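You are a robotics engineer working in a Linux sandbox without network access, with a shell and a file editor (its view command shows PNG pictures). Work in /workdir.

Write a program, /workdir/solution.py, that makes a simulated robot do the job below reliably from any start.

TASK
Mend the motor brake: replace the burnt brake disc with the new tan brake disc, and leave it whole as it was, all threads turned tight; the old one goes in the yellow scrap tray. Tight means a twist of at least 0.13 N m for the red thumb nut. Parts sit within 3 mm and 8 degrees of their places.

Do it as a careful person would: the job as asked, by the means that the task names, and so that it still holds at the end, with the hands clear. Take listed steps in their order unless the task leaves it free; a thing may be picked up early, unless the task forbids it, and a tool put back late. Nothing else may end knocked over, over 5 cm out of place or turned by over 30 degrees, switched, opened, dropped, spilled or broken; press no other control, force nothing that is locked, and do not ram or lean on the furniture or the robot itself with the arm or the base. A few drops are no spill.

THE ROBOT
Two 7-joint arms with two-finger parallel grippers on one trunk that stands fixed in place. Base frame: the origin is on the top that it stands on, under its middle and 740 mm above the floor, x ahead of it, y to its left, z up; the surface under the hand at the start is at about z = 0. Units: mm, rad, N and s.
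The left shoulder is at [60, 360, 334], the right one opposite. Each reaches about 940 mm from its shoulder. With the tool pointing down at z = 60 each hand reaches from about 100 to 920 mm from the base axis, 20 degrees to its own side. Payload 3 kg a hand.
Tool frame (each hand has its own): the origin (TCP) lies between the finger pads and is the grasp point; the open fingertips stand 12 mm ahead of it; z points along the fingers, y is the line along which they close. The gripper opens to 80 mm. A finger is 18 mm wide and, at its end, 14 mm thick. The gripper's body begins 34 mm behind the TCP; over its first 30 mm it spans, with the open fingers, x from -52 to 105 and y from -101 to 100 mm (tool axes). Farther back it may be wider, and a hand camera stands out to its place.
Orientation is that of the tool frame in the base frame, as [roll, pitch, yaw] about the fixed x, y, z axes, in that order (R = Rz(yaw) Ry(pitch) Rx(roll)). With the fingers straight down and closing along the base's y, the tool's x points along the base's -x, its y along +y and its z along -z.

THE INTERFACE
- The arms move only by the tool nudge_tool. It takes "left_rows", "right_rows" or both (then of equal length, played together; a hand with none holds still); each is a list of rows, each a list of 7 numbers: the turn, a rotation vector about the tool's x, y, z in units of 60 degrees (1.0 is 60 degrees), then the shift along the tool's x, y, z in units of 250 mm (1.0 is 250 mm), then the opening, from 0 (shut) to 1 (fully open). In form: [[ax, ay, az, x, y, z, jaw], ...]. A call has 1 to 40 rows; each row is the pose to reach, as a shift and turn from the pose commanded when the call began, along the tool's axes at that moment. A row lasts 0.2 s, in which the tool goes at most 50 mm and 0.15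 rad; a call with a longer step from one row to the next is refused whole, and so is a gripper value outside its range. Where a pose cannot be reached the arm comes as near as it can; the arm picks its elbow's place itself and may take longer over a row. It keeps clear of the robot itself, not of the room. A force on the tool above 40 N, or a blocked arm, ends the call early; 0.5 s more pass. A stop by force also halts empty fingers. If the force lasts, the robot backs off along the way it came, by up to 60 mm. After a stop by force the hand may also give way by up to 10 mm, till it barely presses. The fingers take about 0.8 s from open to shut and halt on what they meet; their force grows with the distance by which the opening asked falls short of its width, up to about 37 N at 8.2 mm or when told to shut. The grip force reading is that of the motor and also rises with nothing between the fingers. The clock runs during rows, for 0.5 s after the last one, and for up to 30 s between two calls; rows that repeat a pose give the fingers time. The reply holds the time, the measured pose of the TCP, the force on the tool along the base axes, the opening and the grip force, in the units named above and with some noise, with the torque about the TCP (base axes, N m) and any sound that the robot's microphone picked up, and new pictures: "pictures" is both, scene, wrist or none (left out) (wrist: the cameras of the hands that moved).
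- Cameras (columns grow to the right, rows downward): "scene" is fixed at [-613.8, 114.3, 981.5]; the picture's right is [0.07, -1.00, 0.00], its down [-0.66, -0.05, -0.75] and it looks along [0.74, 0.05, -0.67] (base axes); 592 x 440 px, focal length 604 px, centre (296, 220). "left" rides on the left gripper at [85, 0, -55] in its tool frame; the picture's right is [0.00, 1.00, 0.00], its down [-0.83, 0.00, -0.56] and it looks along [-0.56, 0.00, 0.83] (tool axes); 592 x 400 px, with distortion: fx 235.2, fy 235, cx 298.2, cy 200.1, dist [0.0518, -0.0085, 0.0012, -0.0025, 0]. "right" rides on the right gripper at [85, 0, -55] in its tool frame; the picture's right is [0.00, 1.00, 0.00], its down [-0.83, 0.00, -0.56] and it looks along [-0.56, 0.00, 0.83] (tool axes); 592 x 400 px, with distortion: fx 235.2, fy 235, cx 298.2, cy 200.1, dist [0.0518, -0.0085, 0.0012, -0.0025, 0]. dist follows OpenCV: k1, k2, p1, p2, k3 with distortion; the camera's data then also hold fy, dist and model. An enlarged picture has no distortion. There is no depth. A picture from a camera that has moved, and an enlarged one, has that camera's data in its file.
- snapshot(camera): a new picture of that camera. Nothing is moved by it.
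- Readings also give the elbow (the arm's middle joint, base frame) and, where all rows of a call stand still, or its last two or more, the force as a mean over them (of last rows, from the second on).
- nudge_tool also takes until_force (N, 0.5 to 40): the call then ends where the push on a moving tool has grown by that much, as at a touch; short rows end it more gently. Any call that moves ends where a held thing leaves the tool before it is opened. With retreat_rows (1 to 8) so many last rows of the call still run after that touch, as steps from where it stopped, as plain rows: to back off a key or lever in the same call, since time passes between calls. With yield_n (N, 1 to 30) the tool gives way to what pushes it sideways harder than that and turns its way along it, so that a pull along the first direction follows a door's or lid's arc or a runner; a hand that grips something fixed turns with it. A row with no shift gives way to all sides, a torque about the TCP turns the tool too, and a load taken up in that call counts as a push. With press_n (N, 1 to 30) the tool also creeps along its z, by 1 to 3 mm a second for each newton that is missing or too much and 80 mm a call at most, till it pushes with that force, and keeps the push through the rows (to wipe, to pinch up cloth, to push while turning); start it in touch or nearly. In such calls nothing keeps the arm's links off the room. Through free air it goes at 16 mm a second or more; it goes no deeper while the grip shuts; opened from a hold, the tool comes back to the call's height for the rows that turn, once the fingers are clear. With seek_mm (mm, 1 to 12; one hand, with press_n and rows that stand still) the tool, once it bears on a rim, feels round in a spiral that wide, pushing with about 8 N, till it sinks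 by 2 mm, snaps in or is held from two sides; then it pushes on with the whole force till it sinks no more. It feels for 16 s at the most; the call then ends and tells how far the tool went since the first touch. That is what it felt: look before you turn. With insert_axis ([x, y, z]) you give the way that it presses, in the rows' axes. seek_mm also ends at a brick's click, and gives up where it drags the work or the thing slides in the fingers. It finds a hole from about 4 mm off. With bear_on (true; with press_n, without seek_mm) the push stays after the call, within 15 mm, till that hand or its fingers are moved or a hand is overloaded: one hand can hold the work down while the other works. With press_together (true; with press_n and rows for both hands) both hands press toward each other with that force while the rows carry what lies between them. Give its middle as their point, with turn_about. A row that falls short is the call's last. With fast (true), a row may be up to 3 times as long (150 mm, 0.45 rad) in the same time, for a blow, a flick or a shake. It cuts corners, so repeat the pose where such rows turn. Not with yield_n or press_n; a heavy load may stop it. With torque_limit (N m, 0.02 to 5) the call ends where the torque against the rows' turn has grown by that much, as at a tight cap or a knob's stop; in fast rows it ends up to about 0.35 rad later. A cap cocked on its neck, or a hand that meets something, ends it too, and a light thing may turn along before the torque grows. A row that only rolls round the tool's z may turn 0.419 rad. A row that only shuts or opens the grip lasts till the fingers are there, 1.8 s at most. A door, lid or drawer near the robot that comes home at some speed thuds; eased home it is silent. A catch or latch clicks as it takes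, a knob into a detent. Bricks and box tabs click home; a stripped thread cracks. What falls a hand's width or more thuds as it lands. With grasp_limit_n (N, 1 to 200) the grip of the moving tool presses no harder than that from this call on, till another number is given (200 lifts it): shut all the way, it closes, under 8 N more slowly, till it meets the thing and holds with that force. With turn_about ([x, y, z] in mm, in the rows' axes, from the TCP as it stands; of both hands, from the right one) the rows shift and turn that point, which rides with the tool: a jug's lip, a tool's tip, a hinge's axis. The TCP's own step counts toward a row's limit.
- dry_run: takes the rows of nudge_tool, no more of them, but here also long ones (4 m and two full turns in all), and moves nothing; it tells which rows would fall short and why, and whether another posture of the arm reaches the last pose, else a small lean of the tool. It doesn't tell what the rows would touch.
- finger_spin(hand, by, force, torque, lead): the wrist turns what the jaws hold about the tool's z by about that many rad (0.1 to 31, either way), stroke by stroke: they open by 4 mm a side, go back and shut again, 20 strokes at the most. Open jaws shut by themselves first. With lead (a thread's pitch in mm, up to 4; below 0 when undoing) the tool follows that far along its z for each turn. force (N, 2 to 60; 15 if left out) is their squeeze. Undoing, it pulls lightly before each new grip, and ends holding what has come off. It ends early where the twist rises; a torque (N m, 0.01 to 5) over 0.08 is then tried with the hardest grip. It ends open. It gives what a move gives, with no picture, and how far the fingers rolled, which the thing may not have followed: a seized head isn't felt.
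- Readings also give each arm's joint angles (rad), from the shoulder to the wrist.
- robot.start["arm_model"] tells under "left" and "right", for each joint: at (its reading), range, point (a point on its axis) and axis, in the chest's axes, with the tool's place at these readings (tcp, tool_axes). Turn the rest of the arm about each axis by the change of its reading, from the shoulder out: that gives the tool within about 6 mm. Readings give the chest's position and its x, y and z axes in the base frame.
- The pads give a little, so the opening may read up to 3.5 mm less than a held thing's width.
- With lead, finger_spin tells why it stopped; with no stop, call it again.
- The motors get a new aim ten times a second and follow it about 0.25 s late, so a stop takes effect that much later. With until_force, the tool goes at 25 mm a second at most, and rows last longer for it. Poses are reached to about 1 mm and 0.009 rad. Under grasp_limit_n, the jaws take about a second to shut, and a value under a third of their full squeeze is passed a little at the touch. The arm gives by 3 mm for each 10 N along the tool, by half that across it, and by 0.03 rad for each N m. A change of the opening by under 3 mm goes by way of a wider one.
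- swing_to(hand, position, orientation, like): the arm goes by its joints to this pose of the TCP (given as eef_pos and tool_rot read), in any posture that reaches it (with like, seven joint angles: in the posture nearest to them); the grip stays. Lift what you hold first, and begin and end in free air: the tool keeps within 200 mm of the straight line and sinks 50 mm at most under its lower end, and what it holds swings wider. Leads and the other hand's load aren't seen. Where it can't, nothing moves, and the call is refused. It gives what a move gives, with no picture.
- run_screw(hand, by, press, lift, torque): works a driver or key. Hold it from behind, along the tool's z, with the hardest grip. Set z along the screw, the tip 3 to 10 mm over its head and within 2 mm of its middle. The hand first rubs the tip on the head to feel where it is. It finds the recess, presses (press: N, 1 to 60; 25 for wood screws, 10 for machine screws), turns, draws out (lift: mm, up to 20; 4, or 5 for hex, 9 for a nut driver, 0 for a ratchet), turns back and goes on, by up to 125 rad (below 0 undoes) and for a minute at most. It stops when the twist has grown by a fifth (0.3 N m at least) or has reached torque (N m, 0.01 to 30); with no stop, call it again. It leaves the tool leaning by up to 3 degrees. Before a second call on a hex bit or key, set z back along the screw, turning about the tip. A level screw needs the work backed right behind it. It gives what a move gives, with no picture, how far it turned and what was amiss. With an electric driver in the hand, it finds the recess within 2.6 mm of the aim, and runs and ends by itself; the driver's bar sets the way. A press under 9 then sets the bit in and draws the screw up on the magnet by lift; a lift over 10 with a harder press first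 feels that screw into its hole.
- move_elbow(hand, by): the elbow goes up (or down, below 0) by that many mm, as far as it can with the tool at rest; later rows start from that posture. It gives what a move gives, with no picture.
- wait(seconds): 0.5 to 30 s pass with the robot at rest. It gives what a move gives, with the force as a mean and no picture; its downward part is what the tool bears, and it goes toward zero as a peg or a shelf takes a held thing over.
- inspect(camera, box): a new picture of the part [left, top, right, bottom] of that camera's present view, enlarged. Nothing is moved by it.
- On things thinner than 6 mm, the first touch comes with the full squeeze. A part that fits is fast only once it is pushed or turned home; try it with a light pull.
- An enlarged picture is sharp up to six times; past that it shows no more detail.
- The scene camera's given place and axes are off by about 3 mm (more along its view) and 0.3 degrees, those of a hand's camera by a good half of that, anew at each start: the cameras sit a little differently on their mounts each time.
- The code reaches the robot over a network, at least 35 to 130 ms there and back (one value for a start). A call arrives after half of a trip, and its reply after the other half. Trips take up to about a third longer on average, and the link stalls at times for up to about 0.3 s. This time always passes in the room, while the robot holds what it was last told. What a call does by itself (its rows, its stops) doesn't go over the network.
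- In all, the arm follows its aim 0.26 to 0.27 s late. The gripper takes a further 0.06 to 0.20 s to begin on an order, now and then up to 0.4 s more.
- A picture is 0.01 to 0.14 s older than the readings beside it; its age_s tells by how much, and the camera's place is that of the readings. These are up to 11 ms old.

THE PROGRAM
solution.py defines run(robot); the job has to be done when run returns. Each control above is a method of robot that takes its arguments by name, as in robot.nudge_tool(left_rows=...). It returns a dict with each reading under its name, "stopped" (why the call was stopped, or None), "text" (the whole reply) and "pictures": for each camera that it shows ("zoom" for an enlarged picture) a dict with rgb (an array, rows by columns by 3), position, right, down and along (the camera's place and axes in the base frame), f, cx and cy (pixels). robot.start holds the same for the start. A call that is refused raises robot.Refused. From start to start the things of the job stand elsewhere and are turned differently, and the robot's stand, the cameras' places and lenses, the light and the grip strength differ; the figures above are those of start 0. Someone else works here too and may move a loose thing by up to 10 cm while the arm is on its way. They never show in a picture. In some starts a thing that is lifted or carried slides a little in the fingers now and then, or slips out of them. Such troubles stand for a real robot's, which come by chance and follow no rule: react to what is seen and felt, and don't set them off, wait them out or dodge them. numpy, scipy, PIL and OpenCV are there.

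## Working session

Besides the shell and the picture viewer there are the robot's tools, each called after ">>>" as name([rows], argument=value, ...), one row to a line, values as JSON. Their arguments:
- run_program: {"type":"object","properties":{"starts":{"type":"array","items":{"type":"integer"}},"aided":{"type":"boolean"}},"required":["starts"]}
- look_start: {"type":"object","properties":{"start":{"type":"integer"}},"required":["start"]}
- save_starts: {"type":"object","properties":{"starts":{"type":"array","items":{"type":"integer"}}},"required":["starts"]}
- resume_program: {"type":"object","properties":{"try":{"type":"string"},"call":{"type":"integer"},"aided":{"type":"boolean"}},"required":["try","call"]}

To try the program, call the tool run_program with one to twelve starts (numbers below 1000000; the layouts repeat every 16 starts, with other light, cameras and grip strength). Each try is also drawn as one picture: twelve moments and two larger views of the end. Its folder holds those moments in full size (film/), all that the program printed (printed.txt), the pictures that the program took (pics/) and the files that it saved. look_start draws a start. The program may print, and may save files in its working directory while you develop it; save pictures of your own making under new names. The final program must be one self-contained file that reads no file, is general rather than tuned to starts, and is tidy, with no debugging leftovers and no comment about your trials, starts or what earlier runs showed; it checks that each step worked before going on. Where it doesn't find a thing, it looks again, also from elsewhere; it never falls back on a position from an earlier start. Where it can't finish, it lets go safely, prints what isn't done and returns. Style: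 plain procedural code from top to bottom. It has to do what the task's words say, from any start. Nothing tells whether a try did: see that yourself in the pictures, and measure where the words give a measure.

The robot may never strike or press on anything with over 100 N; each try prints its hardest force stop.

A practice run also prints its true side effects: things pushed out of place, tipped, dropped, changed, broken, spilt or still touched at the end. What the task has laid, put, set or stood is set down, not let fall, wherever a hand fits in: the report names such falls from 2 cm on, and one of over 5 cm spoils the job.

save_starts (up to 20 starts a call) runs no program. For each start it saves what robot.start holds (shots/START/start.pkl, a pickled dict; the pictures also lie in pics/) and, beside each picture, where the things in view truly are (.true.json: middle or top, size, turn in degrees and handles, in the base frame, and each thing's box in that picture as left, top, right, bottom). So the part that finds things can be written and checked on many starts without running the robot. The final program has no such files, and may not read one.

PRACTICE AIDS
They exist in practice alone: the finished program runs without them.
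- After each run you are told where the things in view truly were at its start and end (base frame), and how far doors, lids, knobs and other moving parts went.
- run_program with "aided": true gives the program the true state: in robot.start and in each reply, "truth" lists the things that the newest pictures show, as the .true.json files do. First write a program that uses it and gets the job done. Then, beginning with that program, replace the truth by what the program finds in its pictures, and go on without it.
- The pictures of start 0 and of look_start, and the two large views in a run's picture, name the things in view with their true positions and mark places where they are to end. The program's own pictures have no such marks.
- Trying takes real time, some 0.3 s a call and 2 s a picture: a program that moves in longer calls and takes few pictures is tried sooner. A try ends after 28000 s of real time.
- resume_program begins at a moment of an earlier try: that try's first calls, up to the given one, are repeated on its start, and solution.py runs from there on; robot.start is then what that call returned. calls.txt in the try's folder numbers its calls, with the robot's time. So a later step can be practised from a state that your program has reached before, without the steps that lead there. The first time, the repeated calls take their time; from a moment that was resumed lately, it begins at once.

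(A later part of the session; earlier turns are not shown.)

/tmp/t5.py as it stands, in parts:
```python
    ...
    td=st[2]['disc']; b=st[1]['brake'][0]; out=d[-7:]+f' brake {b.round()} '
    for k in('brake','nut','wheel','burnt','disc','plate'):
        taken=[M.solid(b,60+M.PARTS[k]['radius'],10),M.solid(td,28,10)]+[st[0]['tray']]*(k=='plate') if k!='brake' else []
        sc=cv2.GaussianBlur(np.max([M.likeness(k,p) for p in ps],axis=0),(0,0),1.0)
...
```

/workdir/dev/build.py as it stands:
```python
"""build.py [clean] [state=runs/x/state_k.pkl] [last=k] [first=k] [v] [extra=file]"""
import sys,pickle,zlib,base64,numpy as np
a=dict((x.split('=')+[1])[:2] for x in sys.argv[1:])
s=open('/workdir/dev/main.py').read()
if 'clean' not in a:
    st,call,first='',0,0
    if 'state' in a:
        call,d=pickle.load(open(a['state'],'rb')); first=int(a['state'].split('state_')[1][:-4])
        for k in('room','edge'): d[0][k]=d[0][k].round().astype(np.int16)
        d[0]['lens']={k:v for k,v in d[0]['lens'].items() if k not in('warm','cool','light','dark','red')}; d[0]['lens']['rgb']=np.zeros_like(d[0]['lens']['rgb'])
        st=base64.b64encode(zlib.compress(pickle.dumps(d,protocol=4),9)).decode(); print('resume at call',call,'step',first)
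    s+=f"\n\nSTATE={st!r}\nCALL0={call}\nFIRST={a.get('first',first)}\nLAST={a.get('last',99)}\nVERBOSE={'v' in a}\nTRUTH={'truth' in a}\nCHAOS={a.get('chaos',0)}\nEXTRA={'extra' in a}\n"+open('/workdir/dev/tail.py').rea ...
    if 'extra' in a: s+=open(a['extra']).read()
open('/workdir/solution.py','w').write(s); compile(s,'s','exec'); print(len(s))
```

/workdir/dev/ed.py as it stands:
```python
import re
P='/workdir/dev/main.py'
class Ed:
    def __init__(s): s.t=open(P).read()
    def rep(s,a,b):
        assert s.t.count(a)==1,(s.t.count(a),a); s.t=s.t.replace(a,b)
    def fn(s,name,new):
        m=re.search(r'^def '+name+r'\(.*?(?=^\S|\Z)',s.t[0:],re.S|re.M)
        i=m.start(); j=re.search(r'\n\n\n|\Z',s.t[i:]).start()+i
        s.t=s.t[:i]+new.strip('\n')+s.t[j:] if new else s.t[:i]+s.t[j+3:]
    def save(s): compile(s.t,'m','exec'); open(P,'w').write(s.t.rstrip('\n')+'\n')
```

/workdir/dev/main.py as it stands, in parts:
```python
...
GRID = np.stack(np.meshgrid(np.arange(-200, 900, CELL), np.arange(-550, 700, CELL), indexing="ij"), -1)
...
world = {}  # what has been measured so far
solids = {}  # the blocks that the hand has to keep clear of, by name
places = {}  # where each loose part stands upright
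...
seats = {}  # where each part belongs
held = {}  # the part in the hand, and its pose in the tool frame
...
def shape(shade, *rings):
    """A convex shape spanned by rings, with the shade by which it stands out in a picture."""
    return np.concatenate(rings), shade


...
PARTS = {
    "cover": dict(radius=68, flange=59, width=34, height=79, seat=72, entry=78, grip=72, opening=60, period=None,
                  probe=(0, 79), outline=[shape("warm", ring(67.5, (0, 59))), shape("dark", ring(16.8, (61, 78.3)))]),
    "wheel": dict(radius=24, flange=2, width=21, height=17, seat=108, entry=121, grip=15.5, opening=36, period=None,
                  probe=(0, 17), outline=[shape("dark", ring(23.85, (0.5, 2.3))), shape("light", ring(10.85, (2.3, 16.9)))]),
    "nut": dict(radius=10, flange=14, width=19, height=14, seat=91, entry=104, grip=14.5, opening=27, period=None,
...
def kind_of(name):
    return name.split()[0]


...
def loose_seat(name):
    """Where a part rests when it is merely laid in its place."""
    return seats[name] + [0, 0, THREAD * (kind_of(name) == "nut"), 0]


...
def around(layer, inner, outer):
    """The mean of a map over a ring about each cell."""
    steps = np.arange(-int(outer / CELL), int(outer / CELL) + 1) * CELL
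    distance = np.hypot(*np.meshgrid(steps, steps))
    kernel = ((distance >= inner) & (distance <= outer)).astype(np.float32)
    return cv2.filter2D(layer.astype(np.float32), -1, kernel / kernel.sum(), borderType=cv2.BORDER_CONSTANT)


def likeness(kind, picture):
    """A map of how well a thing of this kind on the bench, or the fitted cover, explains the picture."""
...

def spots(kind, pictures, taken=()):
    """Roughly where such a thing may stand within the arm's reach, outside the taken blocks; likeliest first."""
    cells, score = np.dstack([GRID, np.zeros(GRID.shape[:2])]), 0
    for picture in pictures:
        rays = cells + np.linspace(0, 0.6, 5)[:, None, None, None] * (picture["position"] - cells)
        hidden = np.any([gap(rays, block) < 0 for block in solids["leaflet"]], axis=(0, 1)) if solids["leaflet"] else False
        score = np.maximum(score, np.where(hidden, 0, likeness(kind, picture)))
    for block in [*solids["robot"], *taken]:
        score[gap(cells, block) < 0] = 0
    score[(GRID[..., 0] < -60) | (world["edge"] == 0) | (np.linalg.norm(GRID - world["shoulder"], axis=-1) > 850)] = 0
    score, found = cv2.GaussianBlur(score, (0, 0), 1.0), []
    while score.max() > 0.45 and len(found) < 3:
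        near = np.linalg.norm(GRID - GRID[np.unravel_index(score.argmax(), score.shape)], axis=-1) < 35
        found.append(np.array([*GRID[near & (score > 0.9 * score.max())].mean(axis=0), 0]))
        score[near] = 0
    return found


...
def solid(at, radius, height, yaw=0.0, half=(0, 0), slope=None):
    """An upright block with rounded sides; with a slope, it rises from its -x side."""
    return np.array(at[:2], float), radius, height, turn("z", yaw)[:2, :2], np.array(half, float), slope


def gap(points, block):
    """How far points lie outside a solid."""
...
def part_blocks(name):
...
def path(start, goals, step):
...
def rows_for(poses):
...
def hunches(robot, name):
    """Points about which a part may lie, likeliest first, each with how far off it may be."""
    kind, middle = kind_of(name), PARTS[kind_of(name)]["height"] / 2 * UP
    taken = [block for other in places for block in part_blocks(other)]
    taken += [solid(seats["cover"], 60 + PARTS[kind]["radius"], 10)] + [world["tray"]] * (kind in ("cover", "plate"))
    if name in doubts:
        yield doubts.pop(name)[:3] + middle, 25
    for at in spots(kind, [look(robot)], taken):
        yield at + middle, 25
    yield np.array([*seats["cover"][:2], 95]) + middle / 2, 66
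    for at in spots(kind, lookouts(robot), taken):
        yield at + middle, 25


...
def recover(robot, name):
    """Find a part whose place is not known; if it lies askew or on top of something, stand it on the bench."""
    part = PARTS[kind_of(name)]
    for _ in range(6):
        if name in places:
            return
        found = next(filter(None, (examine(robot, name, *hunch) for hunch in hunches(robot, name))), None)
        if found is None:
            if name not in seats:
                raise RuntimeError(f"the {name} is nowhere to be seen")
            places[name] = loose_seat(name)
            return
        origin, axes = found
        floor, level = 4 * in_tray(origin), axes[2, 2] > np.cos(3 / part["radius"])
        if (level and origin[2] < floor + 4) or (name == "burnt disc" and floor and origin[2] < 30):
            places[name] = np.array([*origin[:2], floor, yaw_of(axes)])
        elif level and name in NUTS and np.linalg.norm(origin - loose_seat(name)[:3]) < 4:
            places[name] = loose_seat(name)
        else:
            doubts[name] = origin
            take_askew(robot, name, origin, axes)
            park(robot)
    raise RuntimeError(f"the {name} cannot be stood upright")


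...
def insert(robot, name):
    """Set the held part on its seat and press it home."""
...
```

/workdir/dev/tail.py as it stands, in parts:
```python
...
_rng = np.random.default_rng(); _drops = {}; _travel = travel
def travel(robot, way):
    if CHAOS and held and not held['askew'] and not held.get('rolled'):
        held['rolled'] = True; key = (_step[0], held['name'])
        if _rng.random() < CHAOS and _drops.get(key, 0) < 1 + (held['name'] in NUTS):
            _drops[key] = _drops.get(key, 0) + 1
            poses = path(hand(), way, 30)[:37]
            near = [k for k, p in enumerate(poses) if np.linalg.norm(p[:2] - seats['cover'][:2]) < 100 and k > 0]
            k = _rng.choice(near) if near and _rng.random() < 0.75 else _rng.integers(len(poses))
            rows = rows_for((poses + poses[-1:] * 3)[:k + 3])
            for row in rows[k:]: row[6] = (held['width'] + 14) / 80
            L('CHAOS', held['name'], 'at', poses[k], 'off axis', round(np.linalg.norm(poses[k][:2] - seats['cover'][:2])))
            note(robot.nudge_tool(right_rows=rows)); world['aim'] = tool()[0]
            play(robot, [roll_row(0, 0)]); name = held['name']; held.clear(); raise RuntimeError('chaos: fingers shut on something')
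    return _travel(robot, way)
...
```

```bash
cd /workdir; python3 - <<'E'
import sys; sys.path.insert(0,'dev')
from ed import Ed
e=Ed()
a=e.t.index('def spots('); b=e.t.index('    score[(GRID[..., 0] < -60)')
e.t=e.t[:a]+'''def hidden(picture, blocks):
    """A map of the bench that lies under these blocks, or behind them as the picture sees it."""
    cells, eye = np.dstack([GRID, np.zeros(GRID.shape[:2])]), picture["position"]
    return np.any([gap(cells + z / eye[2] * (eye - cells), block) < 0
                   for block in blocks for z in np.arange(0, min(block[2], eye[2]), 31)], axis=0)


def spots(kind, pictures, taken=()):
    """Roughly where such a thing may stand within the arm's reach, apart from the taken blocks; likeliest first."""
    blocks = [*solids["robot"], *solids["leaflet"], *taken]
    score = np.max([likeness(kind, picture) * ~hidden(picture, blocks) for picture in pictures], axis=0)
'''+e.t[b:]
e.rep('''    taken = [block for other in places for block in part_blocks(other)]
    taken += [solid(seats["cover"], 60 + PARTS[kind]["radius"], 10)] + [world["tray"]] * (kind in ("cover", "plate"))
''','''    taken = [solid(place, PARTS[kind_of(other)]["radius"] + 4, place[2] + PARTS[kind_of(other)]["height"])
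             for other, place in places.items()]
    taken += [solid(seats["cover"], 70, 100)] + [world["tray"]] * (kind in ("cover", "plate"))
''')
e.rep('''        if found is None:
            if name not in seats:
                raise RuntimeError(f"the {name} is nowhere to be seen")
            places[name] = loose_seat(name)
            return
''','''        if found is None:
            raise RuntimeError(f"the {name} is nowhere to be seen")
''')
e.save()
s=open('dev/tail.py').read()
s=s.replace("""            rows = rows_for((poses""","""            if held['name'] == 'cover': k = _rng.choice([k for k, p in enumerate(poses) if not 20 < np.linalg.norm(p[:2] - seats['cover'][:2]) < 170])
            rows = rows_for((poses""")
open('dev/tail.py','w').write(s)
E
sed -i "s/tl=\[x for x in t if 'leaflet'.*$//" /tmp/t5.py; sed -i "s/M.solid(b,60+M.PARTS\[k\]\['radius'\],10)/M.solid(b,72,131)/" /tmp/t5.py; time python3 /tmp/t5.py;  python3 dev/build.py chaos=0.55
```

```text
start15 brake [223. 117.]  brake:(223,117 1.00) nut: wheel:(-56,-49 0.53)(-51,301 0.45)(-53,-305 0.46) burnt: disc: plate:
start16 brake [294. 183.]  brake:(294,183 1.00)(427,-20 0.78) nut: wheel:(-51,300 0.45) burnt: disc: plate:
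start17 brake [228. 114.]  brake:(228,114 1.00)(443,58 0.47) nut: wheel: burnt:(102,-138 0.81)(64,-99 0.76)(84,-122 0.82) disc: plate:
start21 brake [226.  89.]  brake:(225,89 1.00) nut: wheel:(-56,-48 0.74)(-53,303 0.48) burnt: disc: plate:
start22 brake [294. 186.]  brake:(294,187 1.00)(430,66 0.50) nut: wheel: burnt: disc: plate:
start23 brake [293. 182.]  brake:(293,182 1.00)(523,118 0.87) nut: wheel: burnt:(128,-18 0.70)(187,-76 0.52)(192,63 0.46) disc: plate:
start27 brake [227. 113.]  brake:(227,113 1.00) nut: wheel:(-52,301 0.46) burnt:(136,-75 0.83)(167,-99 0.84)(99,-44 0.80) disc: plate:
start29 brake [297. 188.]  brake:(297,188 1.00)(508,40 0.89)(542,114 0.47) nut: wheel:(-54,-50 0.66) burnt:(152,-34 0.85)(120,41 0.77)(138,4 0.60) disc: plate:
_start3 brake [223. 119.]  brake:(223,119 1.00) nut: wheel:(-14,169 0.62)(73,201 0.51)(23,185 0.37) burnt: disc: plate:
start30 brake [226. 116.]  brake:(226,116 1.00) nut: wheel: burnt:(55,-89 0.76) disc: plate:
_start4 brake [294. 180.]  brake:(295,180 1.00)(491,41 0.88) nut: wheel: burnt:(43,186 0.89)(35,107 0.73)(37,146 0.67) disc: plate:
_start9 brake [225. 115.]  brake:(224,115 1.00)(394,-76 0.84)(559,92 0.67) nut: wheel: burnt: disc: plate:
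66590
real	1m0.127s
user	1m0.148s
sys	0m2.283s
```

```bash
cd /workdir; python3 - <<'E'
import sys; sys.path.insert(0,'dev')
from ed import Ed
e=Ed()
e.rep('''        return around(v["other"], 30, 62) ** 4 * knob * np.clip(2.2 * around(v["bench"], 73, 84), 0, 1)
''','''        footed = around(world["room"] == 0, 0, 50) if kind == "brake" else 1
        return around(v["other"], 30, 62) ** 4 * knob * footed * np.clip(2.2 * around(v["bench"], 73, 84), 0, 1)
''')
e.save()
E
sed -i "s/for k in('brake','nut','wheel','burnt','disc','plate')/for k in('brake',)/" /tmp/t5.py; python3 /tmp/t5.py;  python3 dev/build.py chaos=0.55
```

```text
start15 brake [223. 117.]  brake:(223,117 1.00)
start16 brake [294. 183.]  brake:(294,183 0.99)
start17 brake [228. 114.]  brake:(226,115 0.99)
start21 brake [226.  89.]  brake:(225,89 1.00)
start22 brake [294. 186.]  brake:(293,186 0.99)
start23 brake [293. 182.]  brake:(292,184 0.99)
start27 brake [227. 113.]  brake:(225,113 0.99)
start29 brake [297. 188.]  brake:(296,189 1.00)
_start3 brake [223. 119.]  brake:(222,119 1.00)
start30 brake [226. 116.]  brake:(224,117 0.99)
_start4 brake [294. 180.]  brake:(294,181 1.00)
_start9 brake [225. 115.]  brake:(224,115 0.99)
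66676
```

>>> run_program(starts=[0,2,3,5,6,7,8,10,11,12,13,14], aided=true)

```text
start 0: the program ran to its end; ended at 1558 s after 793 calls; force stops 0; side effects: wing nut tipped; wing nut was pushed out of place; picture: runs/032_start0/film.png
truly, at the start (base frame, mm): tan brake disc middle [360.0, 115.0, 10.0], turned -164.0 degrees; brake cover middle [293.0, 187.0, 112.0], turned -135.0 degrees; brk scrap top [202.0, -4.0, 4.0], turned -135.0 degrees; leaflet middle [612.0, 23.0, 133.0], turned -130.0 degrees; wing nut middle [356.0, -16.0, 10.0], turned -147.0 degrees
truly, at the end (base frame, mm): tan brake disc middle [294.0, 187.0, 88.0], turned 135.0 degrees; pressure plate middle [302.0, 178.0, 95.0], turned -136.0 degrees; red thumb nut middle [328.0, 153.0, 98.0], turned 100.0 degrees; red thumb nut middle [322.0, 43.0, 7.0], turned -126.0 degrees; red thumb nut middle [169.0, 116.0, 7.0], turned -149.0 degrees; code wheel middle [404.0, 26.0, 9.0], turned 48.0 degrees; brake cover middle [529.0, 224.0, 40.0], turned -135.0 degrees; burnt brake disc middle [204.0, -3.0, 14.0], turned -125.0 degrees; brk scrap top [202.0, -4.0, 4.0], turned -135.0 degrees; wing nut middle [305.0, -8.0, 5.0], turned -87.0 degrees; yellow scrap tray middle [202.0, -4.0, 15.0], turned -135.0 degrees; leaflet middle [612.0, 23.0, 133.0], turned -130.0 degrees
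Not done: refit nut 1

start 2: the program ran to its end; ended at 792 s after 489 calls; force stops 0; side effects: none; picture: runs/032_start2/film.png
truly, at the start (base frame, mm): tan brake disc middle [177.0, 133.0, 10.0], turned 14.0 degrees; brake cover middle [293.0, 187.0, 112.0], turned -135.0 degrees; brk scrap top [202.0, -4.0, 4.0], turned -135.0 degrees; leaflet middle [589.0, 151.0, 133.0], turned -129.0 degrees
truly, at the end (base frame, mm): tan brake disc middle [177.0, 133.0, 10.0], turned 14.0 degrees; pressure plate middle [357.0, 245.0, 9.0], turned 19.0 degrees; red thumb nut middle [349.0, 323.0, 7.0], turned -135.0 degrees; red thumb nut middle [431.0, 178.0, 7.0], turned 153.0 degrees; red thumb nut middle [287.0, 332.0, 7.0], turned 180.0 degrees; code wheel middle [328.0, 53.0, 9.0], turned 125.0 degrees; brake cover middle [403.0, -119.0, 40.0], turned -138.0 degrees; burnt brake disc middle [294.0, 187.0, 88.0], turned -135.0 degrees; brk scrap top [202.0, -4.0, 4.0], turned -135.0 degrees; leaflet middle [589.0, 151.0, 133.0], turned -129.0 degrees; wing nut middle [356.0, -16.0, 10.0], turned -147.0 degrees; yellow scrap tray middle [202.0, -4.0, 15.0], turned -135.0 degrees
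Not done: take off the pressure plate

start 3: the program ran to its end; ended at 399 s after 274 calls; force stops 0; side effects: none; picture: runs/032_start3/film.png
truly, at the start (base frame, mm): tan brake disc middle [167.0, 204.0, 10.0], turned 75.0 degrees; brake cover middle [223.0, 117.0, 112.0], turned -135.0 degrees; brk scrap top [131.0, -74.0, 4.0], turned -135.0 degrees; leaflet middle [523.0, 116.0, 133.0], turned -139.0 degrees
truly, at the end (base frame, mm): tan brake disc middle [167.0, 204.0, 10.0], turned 75.0 degrees; pressure plate middle [231.0, 108.0, 95.0], turned -135.0 degrees; red thumb nut middle [431.0, 172.0, 10.0], turned -48.0 degrees; red thumb nut middle [235.0, 164.0, 98.0], turned -135.0 degrees; red thumb nut middle [175.0, 104.0, 98.0], turned -135.0 degrees; code wheel middle [242.0, 28.0, 9.0], turned -116.0 degrees; brake cover middle [421.0, 288.0, 40.0], turned -135.0 degrees; burnt brake disc middle [223.0, 117.0, 88.0], turned -135.0 degrees; brk scrap top [131.0, -74.0, 4.0], turned -135.0 degrees; yellow scrap tray middle [131.0, -74.0, 15.0], turned -135.0 degrees; wing nut middle [285.0, -87.0, 10.0], turned -147.0 degrees; leaflet middle [523.0, 116.0, 133.0], turned -139.0 degrees
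Not done: take off nut 1

start 5: the program ran to its end; ended at 286 s after 253 calls; force stops 0; side effects: none; picture: runs/032_start5/film.png
truly, at the start (base frame, mm): tan brake disc middle [341.0, -14.0, 10.0], turned 106.0 degrees; brake cover middle [225.0, 90.0, 112.0], turned -90.0 degrees; brk scrap top [120.0, -109.0, 4.0], turned 92.0 degrees; leaflet middle [516.0, 367.0, 133.0], turned -78.0 degrees; wing nut middle [413.0, -10.0, 10.0], turned -102.0 degrees
truly, at the end (base frame, mm): tan brake disc middle [341.0, -14.0, 10.0], turned 106.0 degrees; pressure plate middle [237.0, 90.0, 94.0], turned -90.0 degrees; red thumb nut middle [274.0, 90.0, 98.0], turned -90.0 degrees; brake cover middle [416.0, 60.0, 44.0], turned -89.0 degrees; brk scrap top [120.0, -109.0, 4.0], turned 92.0 degrees; wing nut middle [413.0, -11.0, 10.0], turned -102.0 degrees; yellow scrap tray middle [120.0, -109.0, 15.0], turned 92.0 degrees; leaflet middle [516.0, 367.0, 133.0], turned -78.0 degrees
Not done: take off the cover

start 6: the program ran to its end; ended at 1136 s after 726 calls; force stops 0; side effects: none; picture: runs/032_start6/film.png
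truly, at the start (base frame, mm): tan brake disc middle [372.0, 241.0, 10.0], turned -140.0 degrees; brake cover middle [293.0, 187.0, 112.0], turned -135.0 degrees; brk scrap top [93.0, 137.0, 4.0], turned 160.0 degrees; leaflet middle [635.0, 96.0, 133.0], turned -141.0 degrees; wing nut middle [356.0, -16.0, 10.0], turned -147.0 degrees
truly, at the end (base frame, mm): tan brake disc middle [294.0, 187.0, 88.0], turned 135.0 degrees; pressure plate middle [297.0, 200.0, 95.0], turned -15.0 degrees; red thumb nut middle [328.0, 153.0, 98.0], turned 171.0 degrees; red thumb nut middle [343.0, 99.0, 7.0], turned -151.0 degrees; red thumb nut middle [304.0, 93.0, 7.0], turned -114.0 degrees; code wheel middle [447.0, 169.0, 9.0], turned 142.0 degrees; brake cover middle [402.0, -119.0, 40.0], turned -142.0 degrees; burnt brake disc middle [98.0, 138.0, 14.0], turned 22.0 degrees; brk scrap top [93.0, 137.0, 4.0], turned 160.0 degrees; wing nut middle [356.0, -20.0, 10.0], turned -144.0 degrees; yellow scrap tray middle [93.0, 137.0, 15.0], turned 160.0 degrees; leaflet middle [635.0, 96.0, 133.0], turned -141.0 degrees
Not done: refit nut 2

start 7: the program ran to its end; ended at 662 s after 362 calls; force stops 0; side effects: none; picture: runs/032_start7/film.png
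truly, at the start (base frame, mm): tan brake disc middle [112.0, 202.0, 10.0], turned -87.0 degrees; brake cover middle [293.0, 187.0, 112.0], turned -135.0 degrees; leaflet middle [724.0, 210.0, 133.0], turned -124.0 degrees
truly, at the end (base frame, mm): tan brake disc middle [112.0, 202.0, 10.0], turned -87.0 degrees; pressure plate middle [427.0, 184.0, 9.0], turned -15.0 degrees; red thumb nut middle [363.0, 87.0, 7.0], turned -60.0 degrees; red thumb nut middle [400.0, 268.0, 7.0], turned -2.0 degrees; red thumb nut middle [422.0, 97.0, 7.0], turned -142.0 degrees; code wheel middle [349.0, 43.0, 9.0], turned -83.0 degrees; brake cover middle [495.0, -57.0, 40.0], turned -137.0 degrees; burnt brake disc middle [294.0, 188.0, 88.0], turned -135.0 degrees; brk scrap top [202.0, -4.0, 4.0], turned -135.0 degrees; leaflet middle [724.0, 210.0, 133.0], turned -124.0 degrees; wing nut middle [356.0, -16.0, 10.0], turned -147.0 degrees; yellow scrap tray middle [202.0, -4.0, 15.0], turned -135.0 degrees
Not done: take off the pressure plate

start 8: the program ran to its end; ended at 533 s after 306 calls; force stops 0; side effects: brk nut on the floor; picture: runs/032_start8/film.png
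truly, at the start (base frame, mm): tan brake disc middle [165.0, 152.0, 10.0], turned -172.0 degrees; brake cover middle [293.0, 187.0, 112.0], turned -135.0 degrees; brk scrap top [202.0, -4.0, 4.0], turned -135.0 degrees; leaflet middle [694.0, 206.0, 133.0], turned -137.0 degrees; wing nut middle [356.0, -16.0, 10.0], turned -147.0 degrees
truly, at the end (base frame, mm): tan brake disc middle [165.0, 152.0, 10.0], turned -172.0 degrees; pressure plate middle [302.0, 179.0, 95.0], turned -135.0 degrees; red thumb nut middle [358.0, 61.0, 7.0], turned -115.0 degrees; red thumb nut middle [376.0, 305.0, 7.0], turned -13.0 degrees; code wheel middle [422.0, 116.0, 9.0], turned -34.0 degrees; brake cover middle [484.0, -53.0, 40.0], turned -136.0 degrees; burnt brake disc middle [293.0, 187.0, 88.0], turned -135.0 degrees; brk scrap top [201.0, -4.0, 4.0], turned -135.0 degrees; yellow scrap tray middle [201.0, -4.0, 15.0], turned -135.0 degrees
Not done: take off nut 3

start 10: the program ran to its end; ended at 316 s after 206 calls; force stops 0; side effects: none; picture: runs/032_start10/film.png
truly, at the start (base frame, mm): tan brake disc middle [74.0, 201.0, 10.0], turned 17.0 degrees; brake cover middle [223.0, 117.0, 112.0], turned -135.0 degrees; brk scrap top [131.0, -74.0, 4.0], turned -135.0 degrees; leaflet middle [560.0, -37.0, 133.0], turned -138.0 degrees
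truly, at the end (base frame, mm): tan brake disc middle [74.0, 201.0, 10.0], turned 17.0 degrees; pressure plate middle [231.0, 108.0, 95.0], turned -135.0 degrees; red thumb nut middle [372.0, 68.0, 10.0], turned -142.0 degrees; red thumb nut middle [235.0, 164.0, 98.0], turned -135.0 degrees; red thumb nut middle [175.0, 104.0, 98.0], turned -135.0 degrees; code wheel middle [313.0, -10.0, 9.0], turned -92.0 degrees; brake cover middle [512.0, 218.0, 40.0], turned -134.0 degrees; burnt brake disc middle [223.0, 117.0, 88.0], turned -135.0 degrees; brk scrap top [131.0, -74.0, 4.0], turned -135.0 degrees; leaflet middle [560.0, -37.0, 133.0], turned -138.0 degrees; wing nut middle [285.0, -87.0, 10.0], turned -147.0 degrees; yellow scrap tray middle [131.0, -74.0, 15.0], turned -135.0 degrees
Not done: take off nut 1

start 11: the program ran to its end; ended at 699 s after 467 calls; force stops 0; side effects: none; picture: runs/032_start11/film.png
truly, at the start (base frame, mm): tan brake disc middle [98.0, 140.0, 10.0], turned 27.0 degrees; brake cover middle [223.0, 117.0, 112.0], turned -135.0 degrees; brk scrap top [164.0, -28.0, 4.0], turned 140.0 degrees; leaflet middle [600.0, 63.0, 133.0], turned -142.0 degrees
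truly, at the end (base frame, mm): tan brake disc middle [98.0, 140.0, 10.0], turned 27.0 degrees; pressure plate middle [256.0, 272.0, 9.0], turned 163.0 degrees; red thumb nut middle [369.0, 115.0, 7.0], turned -115.0 degrees; red thumb nut middle [295.0, 172.0, 7.0], turned -25.0 degrees; red thumb nut middle [349.0, 178.0, 7.0], turned -125.0 degrees; code wheel middle [313.0, -10.0, 9.0], turned -52.0 degrees; brake cover middle [492.0, 243.0, 40.0], turned -131.0 degrees; burnt brake disc middle [223.0, 117.0, 88.0], turned -135.0 degrees; brk scrap top [164.0, -28.0, 4.0], turned 140.0 degrees; yellow scrap tray middle [164.0, -28.0, 15.0], turned 140.0 degrees; wing nut middle [285.0, -87.0, 10.0], turned -147.0 degrees; leaflet middle [600.0, 63.0, 133.0], turned -142.0 degrees
Not done: take off the pressure plate

start 12: the program ran to its end; ended at 590 s after 329 calls; force stops 1, the hardest at 40 N; side effects: wing nut tipped; brk nut on the floor; wing nut was pushed out of place; picture: runs/032_start12/film.png
truly, at the start (base frame, mm): tan brake disc middle [4.0, 173.0, 10.0], turned 74.0 degrees; brake cover middle [223.0, 117.0, 112.0], turned -135.0 degrees; brk scrap top [131.0, -74.0, 4.0], turned -135.0 degrees; leaflet middle [524.0, 154.0, 133.0], turned -133.0 degrees
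truly, at the end (base frame, mm): tan brake disc middle [4.0, 173.0, 10.0], turned 74.0 degrees; pressure plate middle [232.0, 108.0, 95.0], turned -135.0 degrees; red thumb nut middle [278.0, -6.0, 7.0], turned -180.0 degrees; red thumb nut middle [-17.0, 786.0, -730.0], turned -164.0 degrees; red thumb nut middle [175.0, 104.0, 98.0], turned -125.0 degrees; code wheel middle [282.0, -150.0, 9.0], turned 117.0 degrees; brake cover middle [402.0, -153.0, 40.0], turned -130.0 degrees; burnt brake disc middle [223.0, 117.0, 88.0], turned -135.0 degrees; brk scrap top [131.0, -74.0, 4.0], turned -135.0 degrees
Not done: take off nut 2

start 13: the program ran to its end; ended at 1006 s after 842 calls; force stops 0; side effects: none; picture: runs/032_start13/film.png
truly, at the start (base frame, mm): tan brake disc middle [96.0, 211.0, 10.0], turned -176.0 degrees; brake cover middle [293.0, 187.0, 112.0], turned -135.0 degrees; brk scrap top [193.0, 32.0, 4.0], turned -155.0 degrees; leaflet middle [695.0, 112.0, 133.0], turned -122.0 degrees; wing nut middle [356.0, -16.0, 10.0], turned -147.0 degrees
truly, at the end (base frame, mm): tan brake disc middle [293.0, 188.0, 88.0], turned 135.0 degrees; pressure plate middle [548.0, 205.0, 9.0], turned 164.0 degrees; red thumb nut middle [331.0, 324.0, 7.0], turned -134.0 degrees; red thumb nut middle [160.0, 134.0, 7.0], turned -20.0 degrees; red thumb nut middle [501.0, 81.0, 7.0], turned 38.0 degrees; code wheel middle [404.0, 286.0, 9.0], turned -90.0 degrees; brake cover middle [370.0, 0.0, 40.0], turned 164.0 degrees; burnt brake disc middle [197.0, 33.0, 14.0], turned -67.0 degrees; brk scrap top [193.0, 32.0, 4.0], turned -155.0 degrees; leaflet middle [695.0, 112.0, 133.0], turned -122.0 degrees
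Not done: refit the pressure plate

start 14: the program ran to its end; ended at 144 s after 142 calls; force stops 0; side effects: none; picture: runs/032_start14/film.png
truly, at the start (base frame, mm): tan brake disc middle [19.0, 165.0, 10.0], turned 80.0 degrees; brake cover middle [223.0, 117.0, 112.0], turned -135.0 degrees; brk scrap top [131.0, -74.0, 4.0], turned -135.0 degrees; leaflet middle [526.0, 49.0, 133.0], turned -120.0 degrees; wing nut middle [285.0, -87.0, 10.0], turned -147.0 degrees
truly, at the end (base frame, mm): tan brake disc middle [19.0, 165.0, 10.0], turned 80.0 degrees; pressure plate middle [231.0, 108.0, 94.0], turned -135.0 degrees; red thumb nut middle [257.0, 82.0, 98.0], turned -135.0 degrees; red thumb nut middle [235.0, 164.0, 98.0], turned -135.0 degrees; red thumb nut middle [175.0, 104.0, 98.0], turned -135.0 degrees; code wheel middle [223.0, 117.0, 117.0], turned -135.0 degrees; brake cover middle [442.0, 224.0, 40.0], turned 2.0 degrees; brk scrap top [131.0, -74.0, 4.0], turned -135.0 degrees
Not done: take off the cover
```

```bash
cd /workdir; ls; ls dev; wc -l dev/main.py; cat dev/sum.sh; ls runs | tail -20
```

```text
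dev
pics
runs
shots
solution.py
start0
build.py
ed.py
fit0.py
lib0.py
main.py
main_v1.py
main_v2.py
main_v3.py
mont.py
ov.py
p1.py
p2.py
p3.py
pk.py
sum.sh
tail.py
1259 dev/main.py
#!/bin/bash
# one-glance summary of a run's logs
for d in /workdir/runs/$1_start*; do echo "## ${d##*start}: $(grep ===== $d/log.txt | tail -2 | cut -c1-70 | tr '\n' ' ')"; grep -E "CHAOS|EXAM|LANDED|!!|Traceback|Error|blocked" $d/log.txt | cut -c1-${2:-150} | awk '{k=$0; sub(/^ *[0-9]+ [0-9.]+ /,"",k); if(k!=p) print; p=k}' | head -${3:-8}; done
029_start9
030_start3
031_start0
031_start1
031_start10
031_start3
031_start5
031_start7
032_start0
032_start10
032_start11
032_start12
032_start13
032_start14
032_start2
032_start3
032_start5
032_start6
032_start7
032_start8
```

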